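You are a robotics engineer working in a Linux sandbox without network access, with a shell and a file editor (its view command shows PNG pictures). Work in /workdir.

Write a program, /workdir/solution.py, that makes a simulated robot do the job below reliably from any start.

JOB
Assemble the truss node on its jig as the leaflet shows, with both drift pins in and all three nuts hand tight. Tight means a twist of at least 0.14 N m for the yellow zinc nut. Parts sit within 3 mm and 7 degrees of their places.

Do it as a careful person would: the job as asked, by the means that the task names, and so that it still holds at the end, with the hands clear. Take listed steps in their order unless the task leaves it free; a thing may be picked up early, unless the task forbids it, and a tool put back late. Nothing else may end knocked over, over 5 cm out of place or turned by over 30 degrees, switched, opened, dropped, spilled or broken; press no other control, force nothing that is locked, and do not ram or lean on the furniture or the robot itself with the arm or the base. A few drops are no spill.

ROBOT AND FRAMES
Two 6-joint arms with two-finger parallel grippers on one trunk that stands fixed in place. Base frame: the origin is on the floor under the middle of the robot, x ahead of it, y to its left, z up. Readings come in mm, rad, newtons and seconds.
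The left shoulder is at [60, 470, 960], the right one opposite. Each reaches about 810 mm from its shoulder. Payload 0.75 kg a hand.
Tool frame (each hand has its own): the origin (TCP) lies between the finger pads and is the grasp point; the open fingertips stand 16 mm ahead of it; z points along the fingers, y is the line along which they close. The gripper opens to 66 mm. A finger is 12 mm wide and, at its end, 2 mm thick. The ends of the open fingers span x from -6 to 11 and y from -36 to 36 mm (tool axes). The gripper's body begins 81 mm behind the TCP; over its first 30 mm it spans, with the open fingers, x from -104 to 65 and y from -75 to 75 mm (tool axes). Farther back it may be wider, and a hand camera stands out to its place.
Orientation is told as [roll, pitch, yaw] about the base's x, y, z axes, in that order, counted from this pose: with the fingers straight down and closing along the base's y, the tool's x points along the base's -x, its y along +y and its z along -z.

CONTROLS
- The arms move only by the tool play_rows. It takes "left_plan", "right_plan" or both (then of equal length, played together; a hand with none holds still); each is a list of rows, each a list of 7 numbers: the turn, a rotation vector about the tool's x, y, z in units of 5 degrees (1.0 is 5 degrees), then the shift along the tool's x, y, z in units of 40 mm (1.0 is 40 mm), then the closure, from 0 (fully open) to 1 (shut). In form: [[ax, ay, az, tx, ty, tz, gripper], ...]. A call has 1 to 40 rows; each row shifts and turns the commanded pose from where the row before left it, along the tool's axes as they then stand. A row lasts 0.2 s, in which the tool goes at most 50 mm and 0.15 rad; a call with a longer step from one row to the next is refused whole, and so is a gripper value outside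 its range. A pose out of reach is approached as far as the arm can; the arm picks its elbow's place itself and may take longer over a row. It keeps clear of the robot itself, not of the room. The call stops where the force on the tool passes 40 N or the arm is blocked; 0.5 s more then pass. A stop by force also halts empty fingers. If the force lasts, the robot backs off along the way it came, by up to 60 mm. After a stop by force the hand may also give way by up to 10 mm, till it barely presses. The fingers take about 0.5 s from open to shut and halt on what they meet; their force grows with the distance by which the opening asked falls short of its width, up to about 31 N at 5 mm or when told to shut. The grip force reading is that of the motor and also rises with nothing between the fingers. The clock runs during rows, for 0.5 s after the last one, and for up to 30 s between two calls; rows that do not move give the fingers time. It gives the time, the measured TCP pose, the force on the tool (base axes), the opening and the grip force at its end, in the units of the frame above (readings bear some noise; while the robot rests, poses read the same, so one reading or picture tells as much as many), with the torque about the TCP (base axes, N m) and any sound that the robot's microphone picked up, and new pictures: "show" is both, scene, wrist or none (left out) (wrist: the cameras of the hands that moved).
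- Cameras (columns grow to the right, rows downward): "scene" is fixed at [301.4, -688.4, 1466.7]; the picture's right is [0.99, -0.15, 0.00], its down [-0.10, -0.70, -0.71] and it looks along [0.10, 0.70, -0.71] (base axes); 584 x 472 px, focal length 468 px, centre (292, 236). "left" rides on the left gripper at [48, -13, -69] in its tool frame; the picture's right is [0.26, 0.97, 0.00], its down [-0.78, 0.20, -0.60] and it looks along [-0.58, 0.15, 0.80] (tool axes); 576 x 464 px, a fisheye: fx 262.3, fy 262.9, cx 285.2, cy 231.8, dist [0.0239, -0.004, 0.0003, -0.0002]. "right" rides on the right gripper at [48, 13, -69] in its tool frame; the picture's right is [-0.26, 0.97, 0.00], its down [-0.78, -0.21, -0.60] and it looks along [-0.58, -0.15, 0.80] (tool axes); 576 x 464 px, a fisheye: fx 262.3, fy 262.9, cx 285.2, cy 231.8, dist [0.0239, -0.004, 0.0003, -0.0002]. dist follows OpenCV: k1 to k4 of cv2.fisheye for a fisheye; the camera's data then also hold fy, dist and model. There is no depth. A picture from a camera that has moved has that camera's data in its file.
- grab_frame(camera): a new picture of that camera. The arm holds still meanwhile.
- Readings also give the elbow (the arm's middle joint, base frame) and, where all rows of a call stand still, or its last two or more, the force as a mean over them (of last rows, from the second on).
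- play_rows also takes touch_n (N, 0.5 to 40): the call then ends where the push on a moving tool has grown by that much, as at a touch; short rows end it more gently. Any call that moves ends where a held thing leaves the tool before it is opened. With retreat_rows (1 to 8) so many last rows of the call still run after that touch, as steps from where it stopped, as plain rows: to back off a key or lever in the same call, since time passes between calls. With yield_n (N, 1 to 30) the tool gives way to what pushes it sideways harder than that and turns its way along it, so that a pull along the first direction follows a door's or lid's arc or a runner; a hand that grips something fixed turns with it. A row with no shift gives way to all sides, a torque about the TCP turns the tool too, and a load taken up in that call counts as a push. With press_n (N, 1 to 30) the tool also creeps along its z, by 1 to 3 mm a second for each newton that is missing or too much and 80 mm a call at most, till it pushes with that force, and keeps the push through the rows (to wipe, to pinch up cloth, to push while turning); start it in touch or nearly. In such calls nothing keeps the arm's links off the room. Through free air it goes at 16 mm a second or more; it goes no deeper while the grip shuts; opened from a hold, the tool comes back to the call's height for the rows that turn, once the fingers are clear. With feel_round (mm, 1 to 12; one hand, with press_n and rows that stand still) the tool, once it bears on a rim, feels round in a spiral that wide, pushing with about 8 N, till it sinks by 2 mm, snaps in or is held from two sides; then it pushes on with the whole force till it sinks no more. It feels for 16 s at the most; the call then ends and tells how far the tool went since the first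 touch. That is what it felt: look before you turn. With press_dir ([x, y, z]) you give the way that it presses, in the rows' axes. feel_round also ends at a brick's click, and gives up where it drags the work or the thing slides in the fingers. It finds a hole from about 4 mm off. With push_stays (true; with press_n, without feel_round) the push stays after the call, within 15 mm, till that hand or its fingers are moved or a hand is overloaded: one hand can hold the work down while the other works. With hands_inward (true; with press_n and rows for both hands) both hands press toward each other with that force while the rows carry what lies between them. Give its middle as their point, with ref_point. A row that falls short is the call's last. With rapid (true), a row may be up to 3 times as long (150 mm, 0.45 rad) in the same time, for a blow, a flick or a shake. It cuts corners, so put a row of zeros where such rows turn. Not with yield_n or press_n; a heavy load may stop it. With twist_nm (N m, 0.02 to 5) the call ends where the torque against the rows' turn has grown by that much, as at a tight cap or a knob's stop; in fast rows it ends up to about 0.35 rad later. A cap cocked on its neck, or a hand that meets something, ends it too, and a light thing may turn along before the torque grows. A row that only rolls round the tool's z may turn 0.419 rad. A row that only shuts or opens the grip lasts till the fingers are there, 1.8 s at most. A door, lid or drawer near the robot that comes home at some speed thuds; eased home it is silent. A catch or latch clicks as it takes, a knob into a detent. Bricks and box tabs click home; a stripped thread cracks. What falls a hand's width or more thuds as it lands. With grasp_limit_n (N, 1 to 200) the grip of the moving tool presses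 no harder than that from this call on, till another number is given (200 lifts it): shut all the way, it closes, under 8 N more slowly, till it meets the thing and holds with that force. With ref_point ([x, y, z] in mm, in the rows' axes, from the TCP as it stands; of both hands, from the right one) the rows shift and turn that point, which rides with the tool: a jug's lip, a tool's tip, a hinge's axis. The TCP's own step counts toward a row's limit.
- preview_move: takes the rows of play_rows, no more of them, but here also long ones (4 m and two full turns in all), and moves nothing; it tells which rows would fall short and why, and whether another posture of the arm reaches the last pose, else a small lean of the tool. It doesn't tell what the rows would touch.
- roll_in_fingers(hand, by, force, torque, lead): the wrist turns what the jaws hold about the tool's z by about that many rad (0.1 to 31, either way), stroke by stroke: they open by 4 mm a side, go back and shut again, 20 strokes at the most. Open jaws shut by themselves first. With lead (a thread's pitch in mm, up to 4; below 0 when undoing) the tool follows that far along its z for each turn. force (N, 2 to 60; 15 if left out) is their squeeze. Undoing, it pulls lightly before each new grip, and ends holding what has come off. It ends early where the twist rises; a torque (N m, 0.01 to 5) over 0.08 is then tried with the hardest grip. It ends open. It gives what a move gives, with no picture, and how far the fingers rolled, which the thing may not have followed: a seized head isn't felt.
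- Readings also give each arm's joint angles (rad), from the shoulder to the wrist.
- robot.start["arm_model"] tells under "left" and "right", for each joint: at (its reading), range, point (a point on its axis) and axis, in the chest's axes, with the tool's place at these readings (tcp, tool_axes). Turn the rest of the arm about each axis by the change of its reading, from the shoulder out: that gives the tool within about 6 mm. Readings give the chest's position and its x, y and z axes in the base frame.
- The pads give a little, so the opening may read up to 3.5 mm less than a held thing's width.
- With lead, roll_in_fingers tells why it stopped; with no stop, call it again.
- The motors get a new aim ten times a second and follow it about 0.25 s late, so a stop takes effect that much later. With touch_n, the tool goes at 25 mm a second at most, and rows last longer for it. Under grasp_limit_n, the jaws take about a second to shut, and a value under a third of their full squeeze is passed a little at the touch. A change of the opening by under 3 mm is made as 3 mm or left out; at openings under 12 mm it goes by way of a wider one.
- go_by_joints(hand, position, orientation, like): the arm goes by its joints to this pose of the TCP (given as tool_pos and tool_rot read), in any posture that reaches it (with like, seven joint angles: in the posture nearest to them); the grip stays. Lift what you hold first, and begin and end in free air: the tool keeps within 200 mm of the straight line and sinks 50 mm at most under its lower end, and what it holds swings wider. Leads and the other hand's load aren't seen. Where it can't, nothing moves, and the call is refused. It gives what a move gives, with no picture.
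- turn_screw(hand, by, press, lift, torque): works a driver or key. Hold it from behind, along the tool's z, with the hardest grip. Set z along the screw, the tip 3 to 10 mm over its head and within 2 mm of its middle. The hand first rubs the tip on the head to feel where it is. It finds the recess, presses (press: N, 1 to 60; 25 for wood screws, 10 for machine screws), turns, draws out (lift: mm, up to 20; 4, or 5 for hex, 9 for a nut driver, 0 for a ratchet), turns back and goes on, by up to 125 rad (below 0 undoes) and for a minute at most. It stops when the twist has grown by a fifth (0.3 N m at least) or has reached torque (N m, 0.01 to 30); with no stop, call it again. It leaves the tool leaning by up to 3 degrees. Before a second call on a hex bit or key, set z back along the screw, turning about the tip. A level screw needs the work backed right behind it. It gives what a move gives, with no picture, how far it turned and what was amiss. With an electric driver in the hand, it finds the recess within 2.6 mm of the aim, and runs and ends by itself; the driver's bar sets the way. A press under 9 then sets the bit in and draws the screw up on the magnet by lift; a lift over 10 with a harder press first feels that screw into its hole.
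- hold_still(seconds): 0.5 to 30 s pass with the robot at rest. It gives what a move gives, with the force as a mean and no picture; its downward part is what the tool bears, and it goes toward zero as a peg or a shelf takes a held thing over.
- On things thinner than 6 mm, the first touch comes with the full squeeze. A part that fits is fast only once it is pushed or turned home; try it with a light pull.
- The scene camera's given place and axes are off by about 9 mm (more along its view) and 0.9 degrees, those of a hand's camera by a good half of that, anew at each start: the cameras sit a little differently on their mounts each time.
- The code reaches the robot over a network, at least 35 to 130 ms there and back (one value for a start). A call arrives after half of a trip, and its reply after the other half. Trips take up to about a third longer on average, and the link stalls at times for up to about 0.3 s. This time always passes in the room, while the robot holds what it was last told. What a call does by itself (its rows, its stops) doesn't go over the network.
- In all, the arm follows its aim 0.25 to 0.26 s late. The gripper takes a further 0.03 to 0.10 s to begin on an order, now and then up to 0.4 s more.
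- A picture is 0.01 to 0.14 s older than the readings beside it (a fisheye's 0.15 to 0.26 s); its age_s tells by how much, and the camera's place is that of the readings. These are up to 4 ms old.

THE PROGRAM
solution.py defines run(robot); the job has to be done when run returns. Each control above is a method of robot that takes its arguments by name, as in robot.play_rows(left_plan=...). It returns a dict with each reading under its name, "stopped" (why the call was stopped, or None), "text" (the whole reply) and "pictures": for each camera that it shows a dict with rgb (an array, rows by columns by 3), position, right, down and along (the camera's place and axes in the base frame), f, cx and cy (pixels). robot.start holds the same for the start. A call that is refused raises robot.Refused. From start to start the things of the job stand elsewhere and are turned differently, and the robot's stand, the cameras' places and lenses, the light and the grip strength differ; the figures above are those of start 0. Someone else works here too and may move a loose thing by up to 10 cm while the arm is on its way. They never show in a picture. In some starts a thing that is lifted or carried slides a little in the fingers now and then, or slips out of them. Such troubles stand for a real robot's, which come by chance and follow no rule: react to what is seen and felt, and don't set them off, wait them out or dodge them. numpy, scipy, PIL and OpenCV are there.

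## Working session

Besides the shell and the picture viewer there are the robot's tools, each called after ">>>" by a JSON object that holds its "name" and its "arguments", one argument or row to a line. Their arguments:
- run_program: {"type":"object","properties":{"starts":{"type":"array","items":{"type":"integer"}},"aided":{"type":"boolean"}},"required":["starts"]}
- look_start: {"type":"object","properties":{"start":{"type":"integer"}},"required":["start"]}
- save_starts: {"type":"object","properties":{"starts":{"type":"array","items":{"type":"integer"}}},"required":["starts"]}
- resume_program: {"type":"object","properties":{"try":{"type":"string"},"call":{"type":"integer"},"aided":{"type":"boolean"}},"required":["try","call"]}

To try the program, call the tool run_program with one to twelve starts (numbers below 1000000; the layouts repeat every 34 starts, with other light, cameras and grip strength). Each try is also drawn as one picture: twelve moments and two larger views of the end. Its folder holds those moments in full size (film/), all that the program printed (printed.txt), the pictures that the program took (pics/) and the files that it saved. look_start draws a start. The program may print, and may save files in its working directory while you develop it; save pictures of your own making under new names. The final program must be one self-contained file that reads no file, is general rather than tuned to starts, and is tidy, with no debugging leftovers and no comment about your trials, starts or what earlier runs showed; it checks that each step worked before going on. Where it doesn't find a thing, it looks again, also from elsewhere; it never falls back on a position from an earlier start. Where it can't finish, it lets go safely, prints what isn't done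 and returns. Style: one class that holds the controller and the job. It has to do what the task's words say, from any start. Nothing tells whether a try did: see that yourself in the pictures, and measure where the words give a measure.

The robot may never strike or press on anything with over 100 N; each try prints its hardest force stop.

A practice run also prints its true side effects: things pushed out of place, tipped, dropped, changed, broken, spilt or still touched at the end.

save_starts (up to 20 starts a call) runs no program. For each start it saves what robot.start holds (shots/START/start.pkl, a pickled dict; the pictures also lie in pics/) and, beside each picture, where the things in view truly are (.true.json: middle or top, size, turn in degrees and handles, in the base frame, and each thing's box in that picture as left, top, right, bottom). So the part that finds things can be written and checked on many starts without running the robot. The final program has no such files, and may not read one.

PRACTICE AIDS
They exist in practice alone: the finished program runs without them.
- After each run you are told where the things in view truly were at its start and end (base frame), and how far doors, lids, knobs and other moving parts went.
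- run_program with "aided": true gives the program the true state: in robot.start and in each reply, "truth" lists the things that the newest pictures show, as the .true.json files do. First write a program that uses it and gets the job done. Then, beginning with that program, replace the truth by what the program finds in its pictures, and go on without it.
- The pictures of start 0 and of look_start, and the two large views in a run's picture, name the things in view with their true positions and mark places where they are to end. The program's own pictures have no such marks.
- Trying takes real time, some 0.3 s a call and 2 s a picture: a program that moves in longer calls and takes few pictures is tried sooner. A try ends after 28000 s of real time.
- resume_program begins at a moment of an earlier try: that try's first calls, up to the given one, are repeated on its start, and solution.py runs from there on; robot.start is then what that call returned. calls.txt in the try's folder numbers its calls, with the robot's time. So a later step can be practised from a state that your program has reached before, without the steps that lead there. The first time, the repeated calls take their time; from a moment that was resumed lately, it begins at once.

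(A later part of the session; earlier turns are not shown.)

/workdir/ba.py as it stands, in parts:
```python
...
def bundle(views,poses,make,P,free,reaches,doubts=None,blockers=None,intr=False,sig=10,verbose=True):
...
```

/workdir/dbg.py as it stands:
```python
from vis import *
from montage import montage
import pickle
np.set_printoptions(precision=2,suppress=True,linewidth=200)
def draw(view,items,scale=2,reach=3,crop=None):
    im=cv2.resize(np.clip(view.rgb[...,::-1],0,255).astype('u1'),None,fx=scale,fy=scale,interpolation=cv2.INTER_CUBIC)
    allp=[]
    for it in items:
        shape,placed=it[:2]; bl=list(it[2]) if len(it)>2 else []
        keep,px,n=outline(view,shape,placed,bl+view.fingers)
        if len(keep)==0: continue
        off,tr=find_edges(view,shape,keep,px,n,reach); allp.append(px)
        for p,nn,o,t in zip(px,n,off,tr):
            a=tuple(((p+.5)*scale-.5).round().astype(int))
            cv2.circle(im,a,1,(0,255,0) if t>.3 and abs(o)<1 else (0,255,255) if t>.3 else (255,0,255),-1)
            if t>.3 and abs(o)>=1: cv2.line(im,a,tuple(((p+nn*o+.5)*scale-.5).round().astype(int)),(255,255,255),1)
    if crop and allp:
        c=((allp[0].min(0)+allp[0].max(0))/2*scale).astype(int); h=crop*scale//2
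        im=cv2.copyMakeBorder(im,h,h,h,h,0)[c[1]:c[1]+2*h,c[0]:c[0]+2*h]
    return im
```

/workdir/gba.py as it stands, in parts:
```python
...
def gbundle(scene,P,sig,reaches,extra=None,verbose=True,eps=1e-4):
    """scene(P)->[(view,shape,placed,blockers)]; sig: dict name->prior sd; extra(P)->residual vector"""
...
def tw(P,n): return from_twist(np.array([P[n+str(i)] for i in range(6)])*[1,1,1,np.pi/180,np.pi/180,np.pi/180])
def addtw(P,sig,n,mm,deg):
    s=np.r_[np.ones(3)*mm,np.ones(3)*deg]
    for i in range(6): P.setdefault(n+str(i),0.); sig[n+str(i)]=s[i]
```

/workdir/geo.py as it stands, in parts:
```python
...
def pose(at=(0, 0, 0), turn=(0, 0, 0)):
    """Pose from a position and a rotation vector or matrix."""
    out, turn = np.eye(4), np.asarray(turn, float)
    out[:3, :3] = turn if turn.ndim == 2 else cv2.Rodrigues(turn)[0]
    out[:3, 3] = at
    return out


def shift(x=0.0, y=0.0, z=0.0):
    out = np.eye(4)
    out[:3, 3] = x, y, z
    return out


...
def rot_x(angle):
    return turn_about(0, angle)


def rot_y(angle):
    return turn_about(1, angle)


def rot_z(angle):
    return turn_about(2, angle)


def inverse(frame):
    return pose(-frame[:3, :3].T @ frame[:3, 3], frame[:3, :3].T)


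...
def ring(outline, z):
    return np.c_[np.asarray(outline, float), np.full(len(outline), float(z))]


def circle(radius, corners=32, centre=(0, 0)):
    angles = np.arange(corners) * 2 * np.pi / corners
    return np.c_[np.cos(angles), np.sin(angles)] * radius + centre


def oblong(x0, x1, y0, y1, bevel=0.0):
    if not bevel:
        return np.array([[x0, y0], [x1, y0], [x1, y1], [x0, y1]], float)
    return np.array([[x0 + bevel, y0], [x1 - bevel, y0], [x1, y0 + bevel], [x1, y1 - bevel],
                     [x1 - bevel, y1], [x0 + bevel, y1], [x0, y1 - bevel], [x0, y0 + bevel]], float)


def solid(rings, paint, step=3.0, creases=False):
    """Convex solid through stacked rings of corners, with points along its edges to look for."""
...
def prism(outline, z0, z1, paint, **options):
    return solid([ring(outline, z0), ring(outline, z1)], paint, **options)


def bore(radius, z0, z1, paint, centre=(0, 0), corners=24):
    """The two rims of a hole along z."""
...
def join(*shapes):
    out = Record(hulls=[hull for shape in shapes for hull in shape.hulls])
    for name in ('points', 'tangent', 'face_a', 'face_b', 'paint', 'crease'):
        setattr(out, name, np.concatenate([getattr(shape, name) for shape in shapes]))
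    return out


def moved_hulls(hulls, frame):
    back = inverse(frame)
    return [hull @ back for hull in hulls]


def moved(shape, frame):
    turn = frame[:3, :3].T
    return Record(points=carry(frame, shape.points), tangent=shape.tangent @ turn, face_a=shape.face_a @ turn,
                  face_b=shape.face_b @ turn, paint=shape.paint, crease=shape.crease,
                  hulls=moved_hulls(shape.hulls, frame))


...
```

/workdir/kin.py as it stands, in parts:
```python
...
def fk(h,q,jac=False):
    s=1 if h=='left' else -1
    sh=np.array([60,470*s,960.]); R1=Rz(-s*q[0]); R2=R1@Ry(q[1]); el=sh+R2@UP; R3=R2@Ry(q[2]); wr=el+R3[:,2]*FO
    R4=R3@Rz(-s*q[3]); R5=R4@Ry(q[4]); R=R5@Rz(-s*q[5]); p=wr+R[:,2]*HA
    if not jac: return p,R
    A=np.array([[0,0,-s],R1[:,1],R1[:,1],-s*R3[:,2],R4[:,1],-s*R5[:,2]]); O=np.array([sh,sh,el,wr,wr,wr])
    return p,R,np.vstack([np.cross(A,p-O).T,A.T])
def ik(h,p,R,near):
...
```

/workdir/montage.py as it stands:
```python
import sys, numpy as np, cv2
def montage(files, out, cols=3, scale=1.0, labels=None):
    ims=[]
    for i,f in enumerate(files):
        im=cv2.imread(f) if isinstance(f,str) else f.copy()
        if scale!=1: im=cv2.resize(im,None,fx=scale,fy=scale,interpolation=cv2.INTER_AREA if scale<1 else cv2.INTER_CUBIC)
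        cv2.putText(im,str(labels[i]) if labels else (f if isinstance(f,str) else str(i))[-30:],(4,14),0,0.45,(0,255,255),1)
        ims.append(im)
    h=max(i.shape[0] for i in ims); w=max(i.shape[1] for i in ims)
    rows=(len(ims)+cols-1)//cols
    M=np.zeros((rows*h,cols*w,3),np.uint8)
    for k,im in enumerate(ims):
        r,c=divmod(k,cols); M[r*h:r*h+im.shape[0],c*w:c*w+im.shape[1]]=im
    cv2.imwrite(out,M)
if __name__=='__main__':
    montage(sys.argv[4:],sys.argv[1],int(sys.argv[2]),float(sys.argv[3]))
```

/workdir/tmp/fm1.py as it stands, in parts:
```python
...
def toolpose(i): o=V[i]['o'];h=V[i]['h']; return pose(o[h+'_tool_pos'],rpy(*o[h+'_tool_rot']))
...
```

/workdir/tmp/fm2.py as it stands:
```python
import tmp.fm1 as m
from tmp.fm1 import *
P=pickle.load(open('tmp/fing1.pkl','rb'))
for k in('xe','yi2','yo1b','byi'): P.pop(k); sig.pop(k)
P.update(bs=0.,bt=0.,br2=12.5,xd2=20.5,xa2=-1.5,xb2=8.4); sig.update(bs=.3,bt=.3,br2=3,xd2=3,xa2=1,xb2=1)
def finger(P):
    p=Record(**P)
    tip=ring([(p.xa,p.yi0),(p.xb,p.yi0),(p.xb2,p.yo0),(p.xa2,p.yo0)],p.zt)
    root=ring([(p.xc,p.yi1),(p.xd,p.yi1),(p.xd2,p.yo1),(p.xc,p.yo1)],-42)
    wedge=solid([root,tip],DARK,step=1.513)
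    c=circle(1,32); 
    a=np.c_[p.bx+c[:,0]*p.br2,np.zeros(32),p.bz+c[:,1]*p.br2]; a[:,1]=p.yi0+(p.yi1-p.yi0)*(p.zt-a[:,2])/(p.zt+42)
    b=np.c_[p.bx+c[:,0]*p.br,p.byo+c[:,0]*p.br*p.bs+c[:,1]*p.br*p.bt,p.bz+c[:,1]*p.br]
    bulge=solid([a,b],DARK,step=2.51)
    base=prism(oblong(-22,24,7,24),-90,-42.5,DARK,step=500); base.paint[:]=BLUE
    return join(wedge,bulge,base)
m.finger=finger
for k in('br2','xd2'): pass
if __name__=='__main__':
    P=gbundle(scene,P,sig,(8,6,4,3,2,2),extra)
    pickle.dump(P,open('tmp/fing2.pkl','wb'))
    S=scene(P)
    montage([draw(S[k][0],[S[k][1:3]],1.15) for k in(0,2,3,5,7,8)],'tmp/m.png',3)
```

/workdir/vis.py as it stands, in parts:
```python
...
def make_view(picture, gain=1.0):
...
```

View /workdir/tmp/m.png

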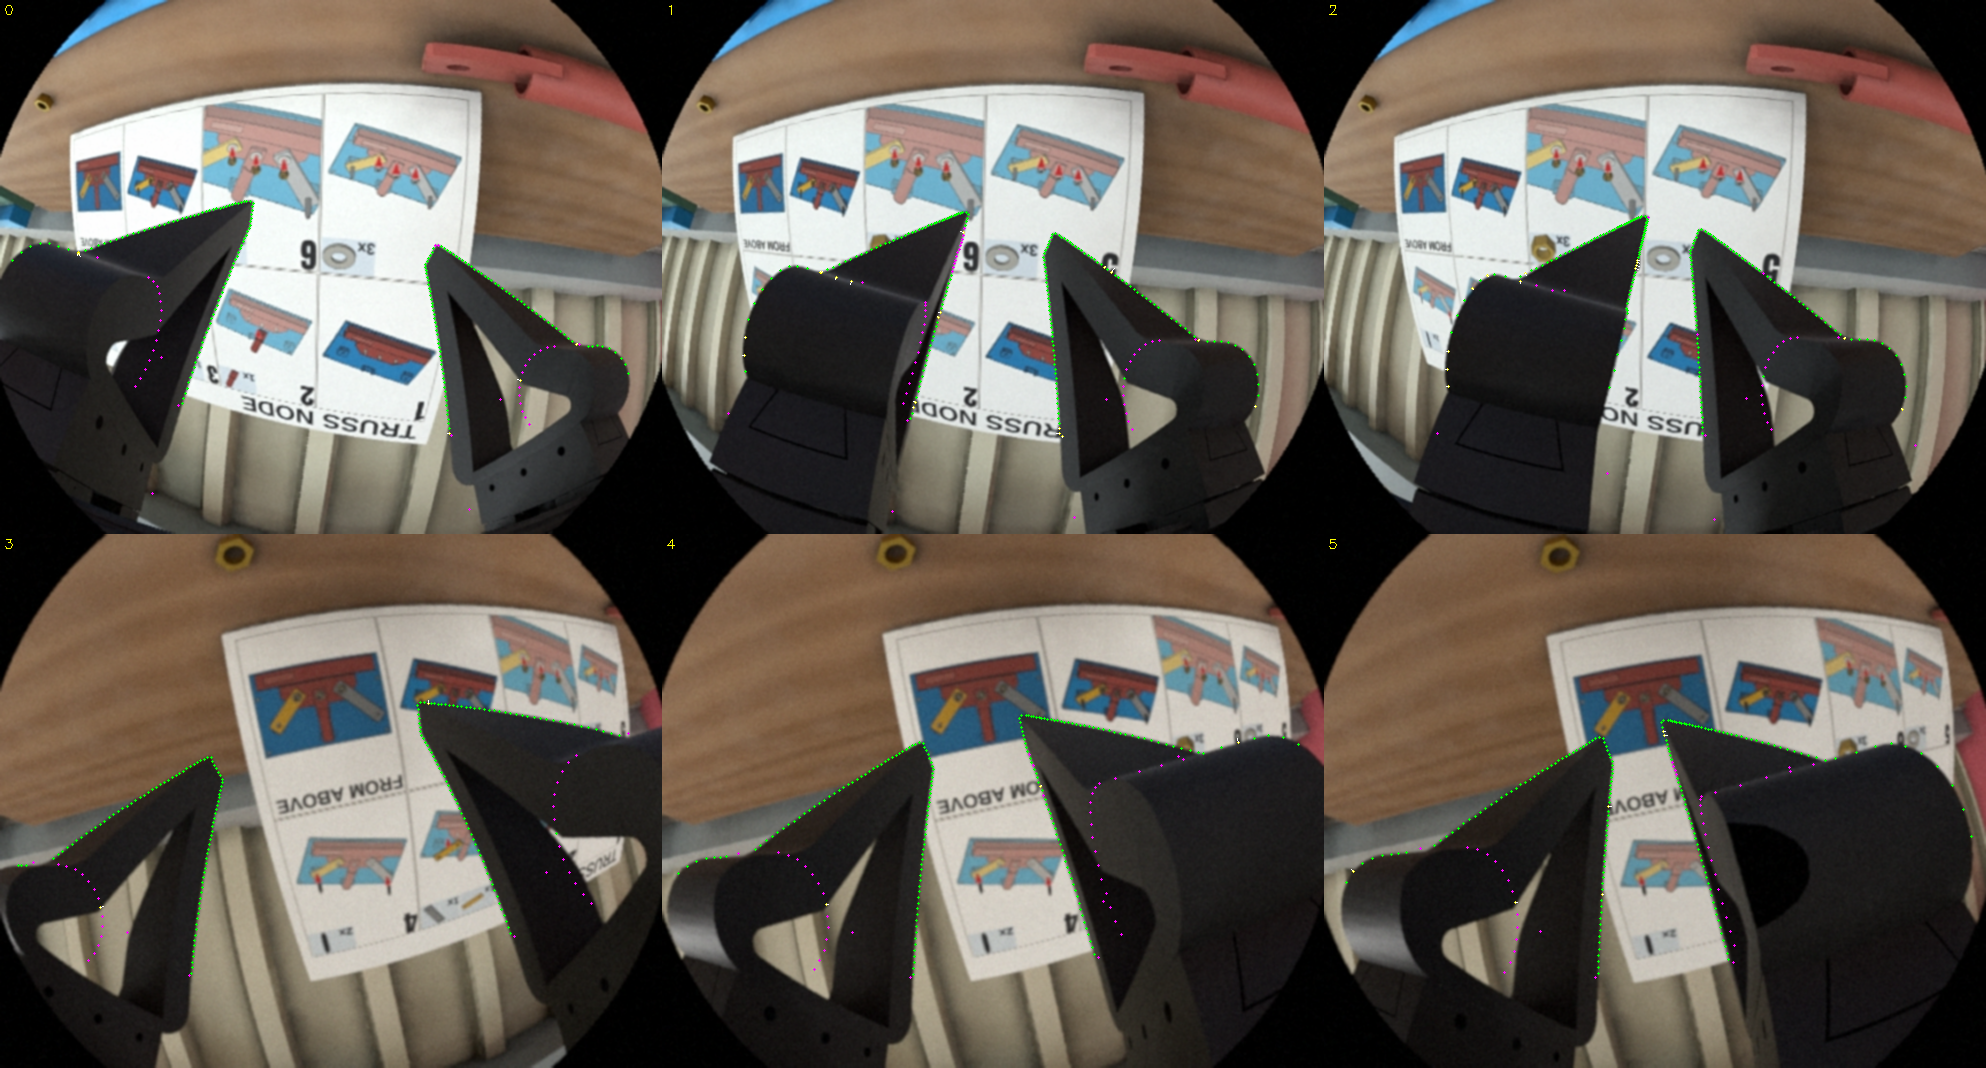

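```bash
cd /workdir
cat > tmp/cal0.py <<'EOF'
from tmp.fm2 import *
PF=pickle.load(open('tmp/fing2.pkl','rb'))
def cam(i):
    h=V[i]['h']; T=toolpose(i); q=ik(h,T[:3,3],T[:3,:3],0)
    return pose(*fk(h,q+np.radians([PF[h+'q'+str(k)] for k in range(6)])))@M0[h]@tw(PF,h)
def view(i):
    v=make_view(V[i]['pic']); h=V[i]['h']; w=V[i]['o'][h+'_width']; F=finger(PF)
    S=join(moved(F,shift(y=w/2)),moved(F,shift(y=-w/2)@np.diag([1,-1,1,1.])))
    v.fingers=moved_hulls(S.hulls,inverse(M0[h]@tw(PF,h))); v.frame=cam(i); return v
EOF
cat > tmp/bm.py <<'EOF'
from tmp.cal0 import *
ids=[20,21,22,23]; vs={i:view(i) for i in ids}
P=dict(L1=85,L2=70,W=20,bev=3,h1=65,h2=50,r1=6.75,r2=6.75,t=8,h1b=65,h2b=50); sig={k:2 for k in P}; sig['t']=.3
addtw(P,sig,'A',[4,4,1],[.3,.3,2]); addtw(P,sig,'B',[4,4,1],[.3,.3,2])
for i in ids: addtw(P,sig,f'c{i}_',.7,.2)
def brace(L,W,bev,h,hb,r,t,paint): return join(prism(oblong(-L,L,-W,W,bev),-t/2,t/2,paint,step=3.07,creases=False),bore(r,-t/2,t/2,paint,(h,0)),bore(r,-t/2,t/2,paint,(-hb,0)))
def scene(P):
    p=Record(**P); out=[]
    A=brace(p.L1,p.W,p.bev,p.h1,p.h1b,p.r1,p.t,GREY); B=brace(p.L2,p.W,p.bev,p.h2,p.h2b,p.r2,p.t,YELLOW)
    for i in ids:
        C=inverse(vs[i].frame@tw(P,f'c{i}_'))
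        out+=[(vs[i],A,C@shift(318,353,765)@rot_z(np.radians(-98))@tw(P,'A'),[]),(vs[i],B,C@shift(402,341,765)@rot_z(np.radians(-98))@tw(P,'B'),[])]
    return out
P=gbundle(scene,P,sig,(12,8,6,4,3,2,2))
S=scene(P); montage([draw(S[2*k][0],[S[2*k][1:3],S[2*k+1][1:3]],1.6) for k in range(4)],'tmp/m.png',2)
EOF
python3 tmp/bm.py | cut -c1-700
python3 -c "
import pickle,cv2,numpy as np
from montage import montage
V=pickle.load(open('tmp/V7.pkl','rb'))
I=(35,36,37,38,39,40)
montage([V[i]['pic']['rgb'][...,::-1].copy() for i in I],'tmp/m2.png',3,1.15,[str(i) for i in I])"
```

```text
rms 0.207 n 996 of 1127 extra 0.0 0
L1=84.726(0.39) L2=69.731(0.33) W=19.775(0.10) bev=2.920(0.17) h1=64.889(0.32) h2=49.885(0.27) r1=6.916(0.05) r2=6.867(0.06) t=7.887(0.19) h1b=64.837(0.31) h2b=49.820(0.26) A0=-0.732(0.45) A1=1.414(0.41) A2=-0.130(0.56) A3=-0.088(0.23) A4=0.049(0.15) A5=-0.306(0.11) B0=-0.408(0.45) B1=1.389(0.51) B2=-0.150(0.57) B3=0.001(0.22) B4=-0.062(0.15) B5=-0.367(0.12) c20_0=-0.365(0.47) c20_1=0.080(0.45) c20_2=-0.384(0.41) c20_3=-0.022(0.14) c20_4=-0.077(0.13) c20_5=0.040(0.12) c21_0=-0.070(0.44) c21_1=0.060(0.39) c21_2=0.193(0.35) c21_3=0.008(0.13) c21_4=-0.023(0.13) c21_5=-0.022(0.11) c22_0=0.144(0.47) c22_1=-0.012(0.43) c22_2=0.016(0.42) c22_3=-0.010(0.12) c22_4=0.003(0.14) c22_5=-0.001(0.11) c23_0
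```

View /workdir/tmp/m.png

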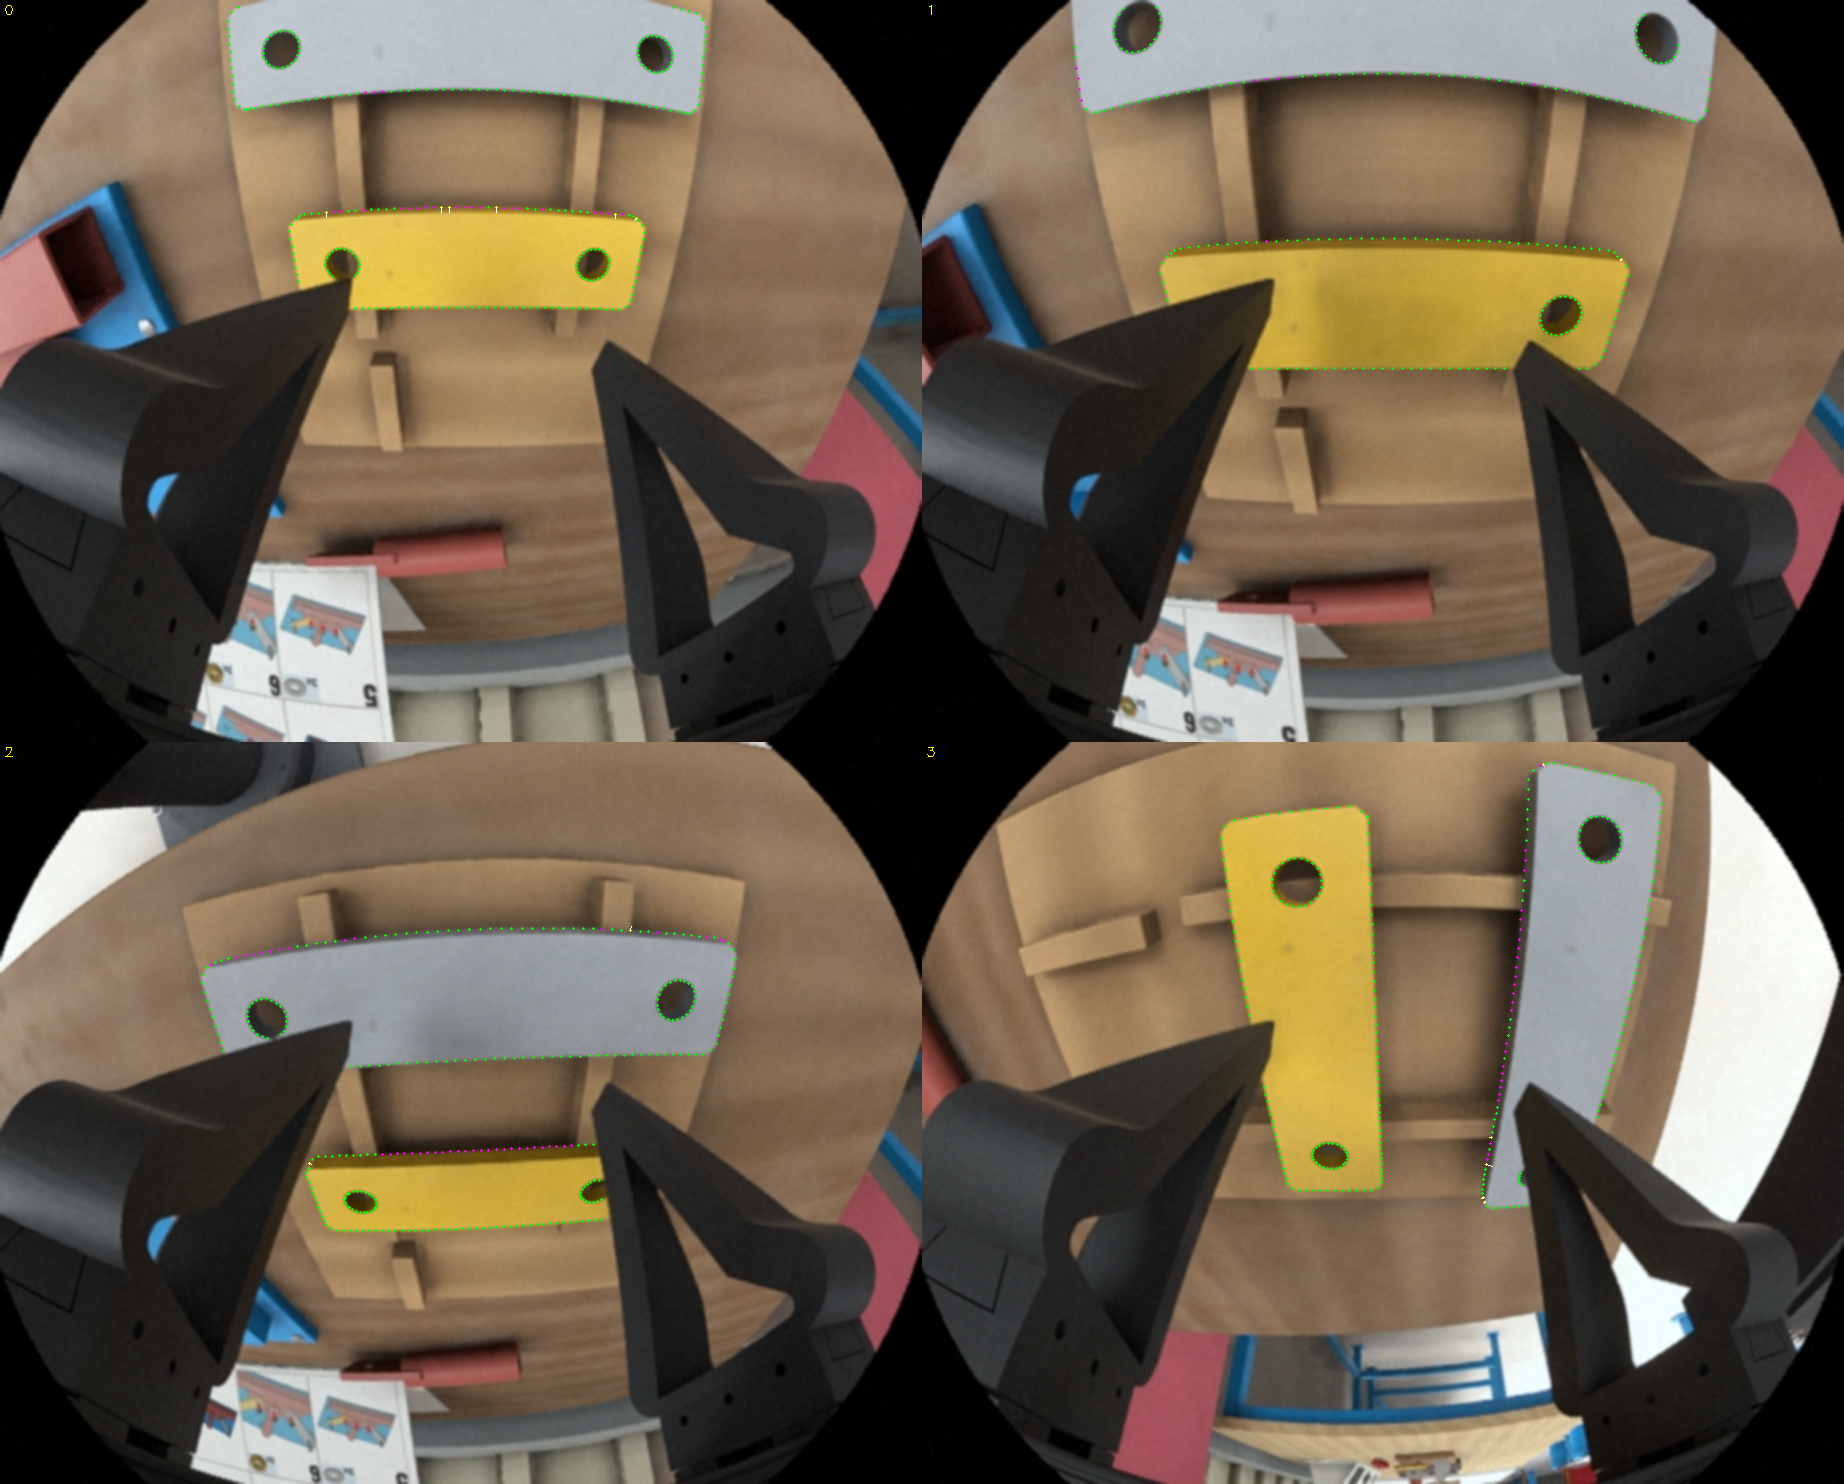

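View /workdir/tmp/m2.png

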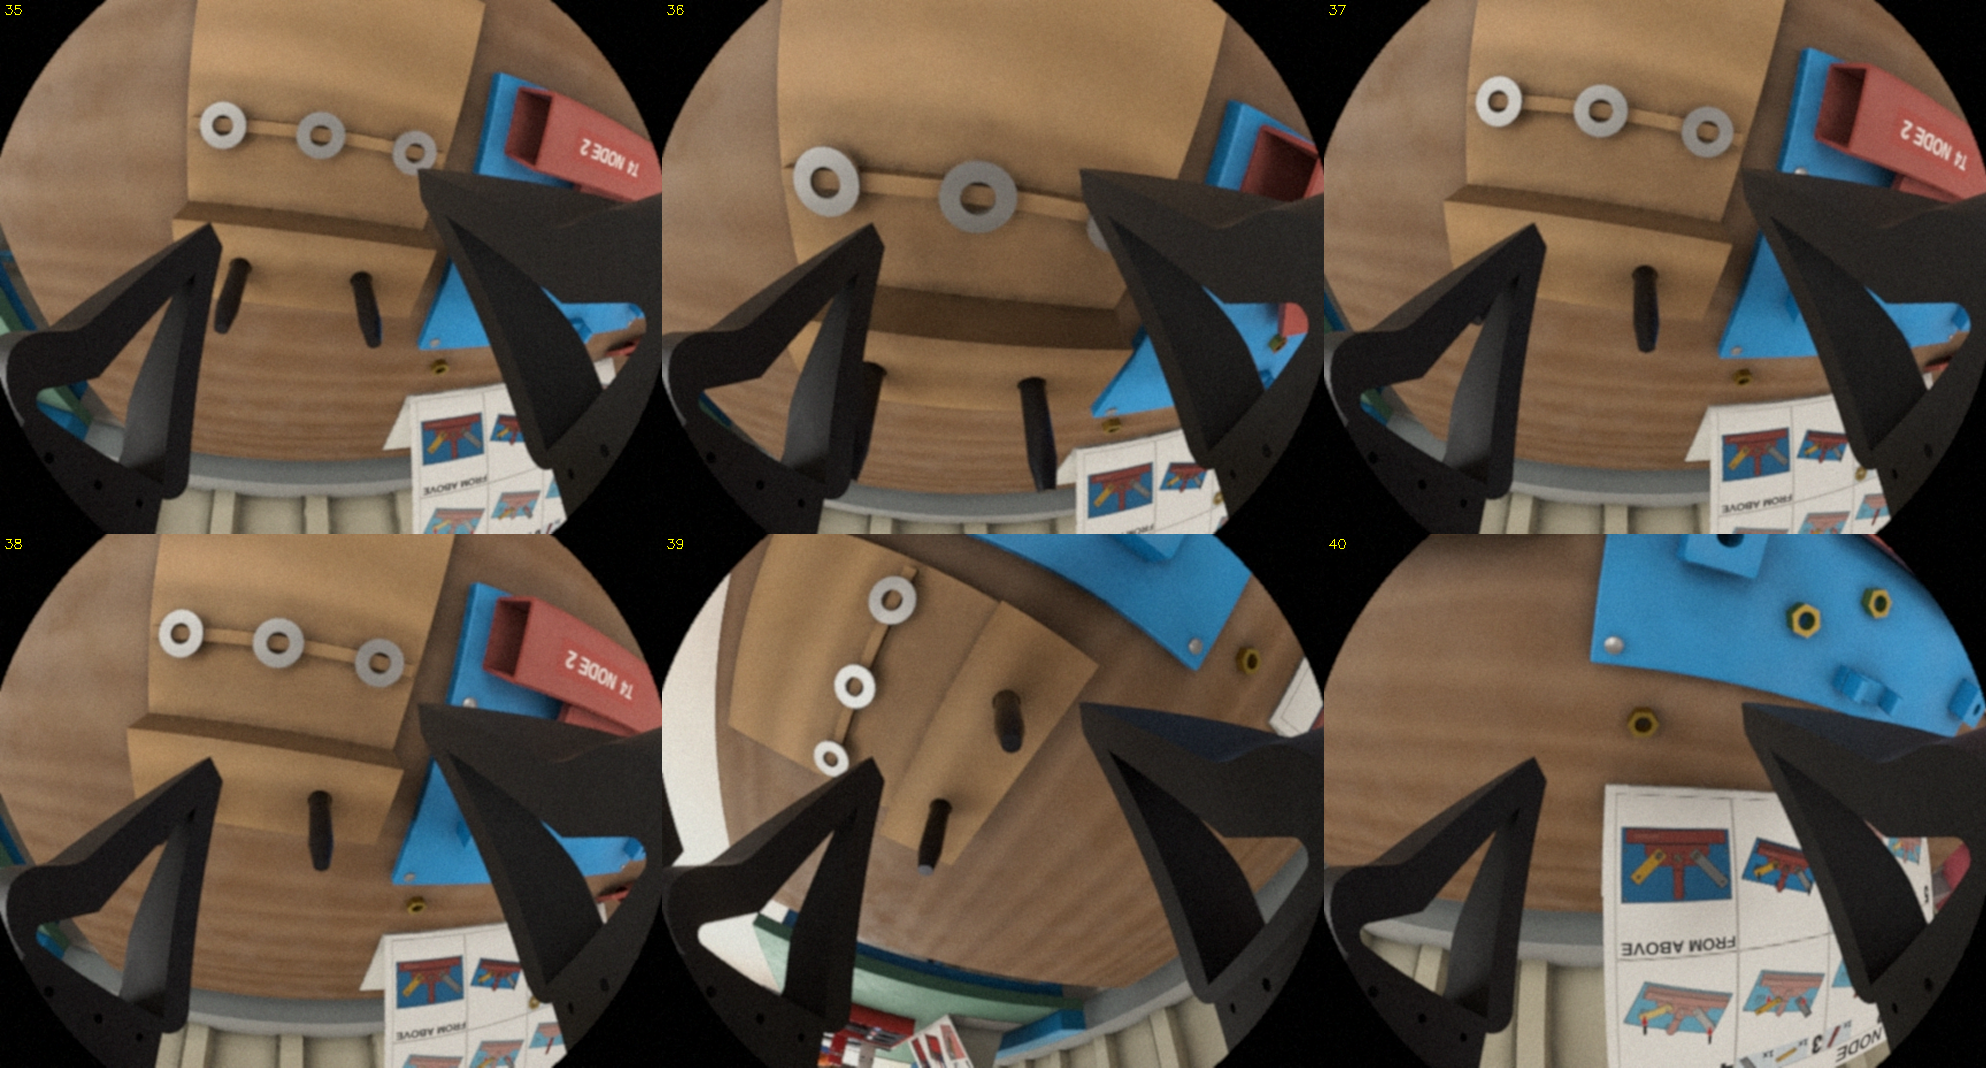

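```bash
cd /workdir && cat > tmp/tm.py <<'EOF'
from tmp.cal0 import *
ids=[15,16,18,19,20,21,24,26]; vs={i:view(i) for i in ids}
P=dict(x0=-80,x1=5,xt=-15,x2=80,r=17,W=20,t=8,hx=-60,hr=6.8,bev=3,tz=0); sig={k:8 for k in P}; sig['x0']=.1; sig['tz']=2
P['xt']=-15; P['x1']=0
addtw(P,sig,'A',[4,4,1],[5,5,4]); addtw(P,sig,'B',[6,6,1],[5,5,5])
for i in ids: addtw(P,sig,f'c{i}_',.7,.25)
def tube(P):
    p=Record(**P)
    tab=prism([(p.x0,-p.W+p.bev),(p.x0+p.bev,-p.W),(p.x1,-p.W),(p.x1,p.W),(p.x0+p.bev,p.W),(p.x0,p.W-p.bev)],p.tz-p.t/2,p.tz+p.t/2,RED,step=3.07,creases=True)
    body=moved(prism(circle(p.r,48),p.xt,p.x2,RED,step=3.07,creases=True),rot_y(np.pi/2))
    return join(tab,body,bore(p.hr,p.tz-p.t/2,p.tz+p.t/2,RED,(p.hx,0)))
def scene(P):
    out=[]; S=tube(P)
    for i in ids:
        C=inverse(vs[i].frame@tw(P,f'c{i}_'))
        T=shift(624,260,757)@rot_z(np.radians(94))@tw(P,'A') if i<17 else shift(637,260,757)@rot_z(np.radians(94))@rot_x(ROLL)@tw(P,'B')
        out.append((vs[i],S,C@T,[]))
    return out
import sys
ROLL=np.radians(float(sys.argv[1]))
sig['B3']=30
P=gbundle(scene,P,sig,(16,12,12,8,6,4,3,2,2))
S=scene(P); montage([draw(S[k][0],[S[k][1:3]],2,crop=300) for k in range(len(ids))],'tmp/m.png',4)
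EOF
python3 tmp/tm.py 40 | cut -c1-500
cat > tmp/wm.py <<'EOF'
from tmp.cal0 import *
ids=[35,36,37,38,39]; vs={i:view(i) for i in ids}
P=dict(R=14,r=6.7,pr=6.4,pr2=4.5,pz=15,top=835); sig={k:2 for k in P}; sig['pz']=8
W=[(393,-269),(388,-327),(383,-384)]; N=[(476,-295),(469,-374)]
for k in range(3): addtw(P,sig,f'W{k}',[2,2,.5],[.3,.3,.01])
for k in range(2): addtw(P,sig,f'N{k}',[2,2,.01],[1,1,.01])
for i in ids: addtw(P,sig,f'c{i}_',1.5,.4)
def scene(P):
    p=Record(**P); out=[]
    A=join(prism(circle(p.R,32),0,3,GREY,step=2.5),bore(p.r,0,3,GREY))
    B=solid([ring(circle(p.pr,24),785),ring(circle(p.pr,24),p.top-p.pz),ring(circle(p.pr2,24),p.top)],DARK,step=1.71)
    for i in ids:
        C=inverse(vs[i].frame@tw(P,f'c{i}_'))
        out+=[(vs[i],A,C@shift(*W[k],758)@tw(P,f'W{k}'),[]) for k in range(3)]+[(vs[i],B,C@shift(*N[k],780)@tw(P,f'N{k}')@shift(z=-780),[]) for k in range(2)]
    return out
P=gbundle(scene,P,sig,(12,8,6,4,3,2,2))
S=scene(P); montage([draw(S[5*k][0],[s[1:3] for s in S[5*k:5*k+5]],1.7) for k in (0,1,2,4)],'tmp/m2.png',2)
EOF
python3 tmp/wm.py | cut -c1-800
```

```text
rms 0.402 n 1081 of 1596 extra 0.0 0
x0=-79.998(0.10) x1=-2.970(0.41) xt=-20.213(0.31) x2=79.894(0.54) r=16.803(0.08) W=19.768(0.26) t=7.668(0.12) hx=-60.217(0.24) hr=6.660(0.14) bev=2.936(0.28) tz=-0.048(0.12) A0=0.267(0.85) A1=-2.132(0.79) A2=-0.477(0.63) A3=-0.107(0.93) A4=-0.043(0.39) A5=0.204(0.37) B0=0.148(0.53) B1=-1.892(0.78) B2=0.244(0.43) B3=-2.204(0.27) B4=-1.121(0.13) B5=-1.120(0.24) c15_0=0.022(0.62) c15_1=0.090(0.60) c15_2=-0.131(0.58) c15_3=-0.089(0.18) c15_4=-0.021(0.19) c15_5=0.012(0.19) c16_0=-0.040(0.62) c16_1=-0
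rms 0.309 n 1318 of 1444 extra 0.0 0
R=14.139(0.07) r=6.326(0.04) pr=6.269(0.04) pr2=3.842(0.10) pz=14.887(0.59) top=835.205(0.46) W00=1.401(0.63) W01=1.024(0.62) W02=0.061(0.37) W03=0.013(0.30) W04=-0.008(0.30) W05=-0.000(0.01) W10=0.880(0.61) W11=0.911(0.59) W12=0.200(0.32) W13=-0.010(0.29) W14=-0.038(0.29) W15=0.000(0.01) W20=0.361(0.64) W21=-0.188(0.67) W22=-0.001(0.36) W23=-0.022(0.29) W24=-0.040(0.29) W25=0.000(0.01) N00=1.871(0.71) N01=0.617(0.63) N02=0.000(0.01) N03=-0.096(0.20) N04=0.155(0.36) N05=-0.000(0.01) N10=1.084(0.72) N11=-0.506(0.68) N12=-0.000(0.01) N13=-0.071(0.30) N14=0.108(0.39) N15=-0.000(0.01) c35_0=-0.440(0.71) c35_1=-0.667(0.77) c35_2=-0.038(0.74) c35_3=0.106(0.23) c35_4=-0.110(0.20) c35_5=0.005(0.17) c36_0=-0.071(0.65) c36_1=-1.329(0.61) c36_2=-0.523(0.57) c36_3=0.043(0.23) c36_4=0.011(0.21) c36_5=-
```

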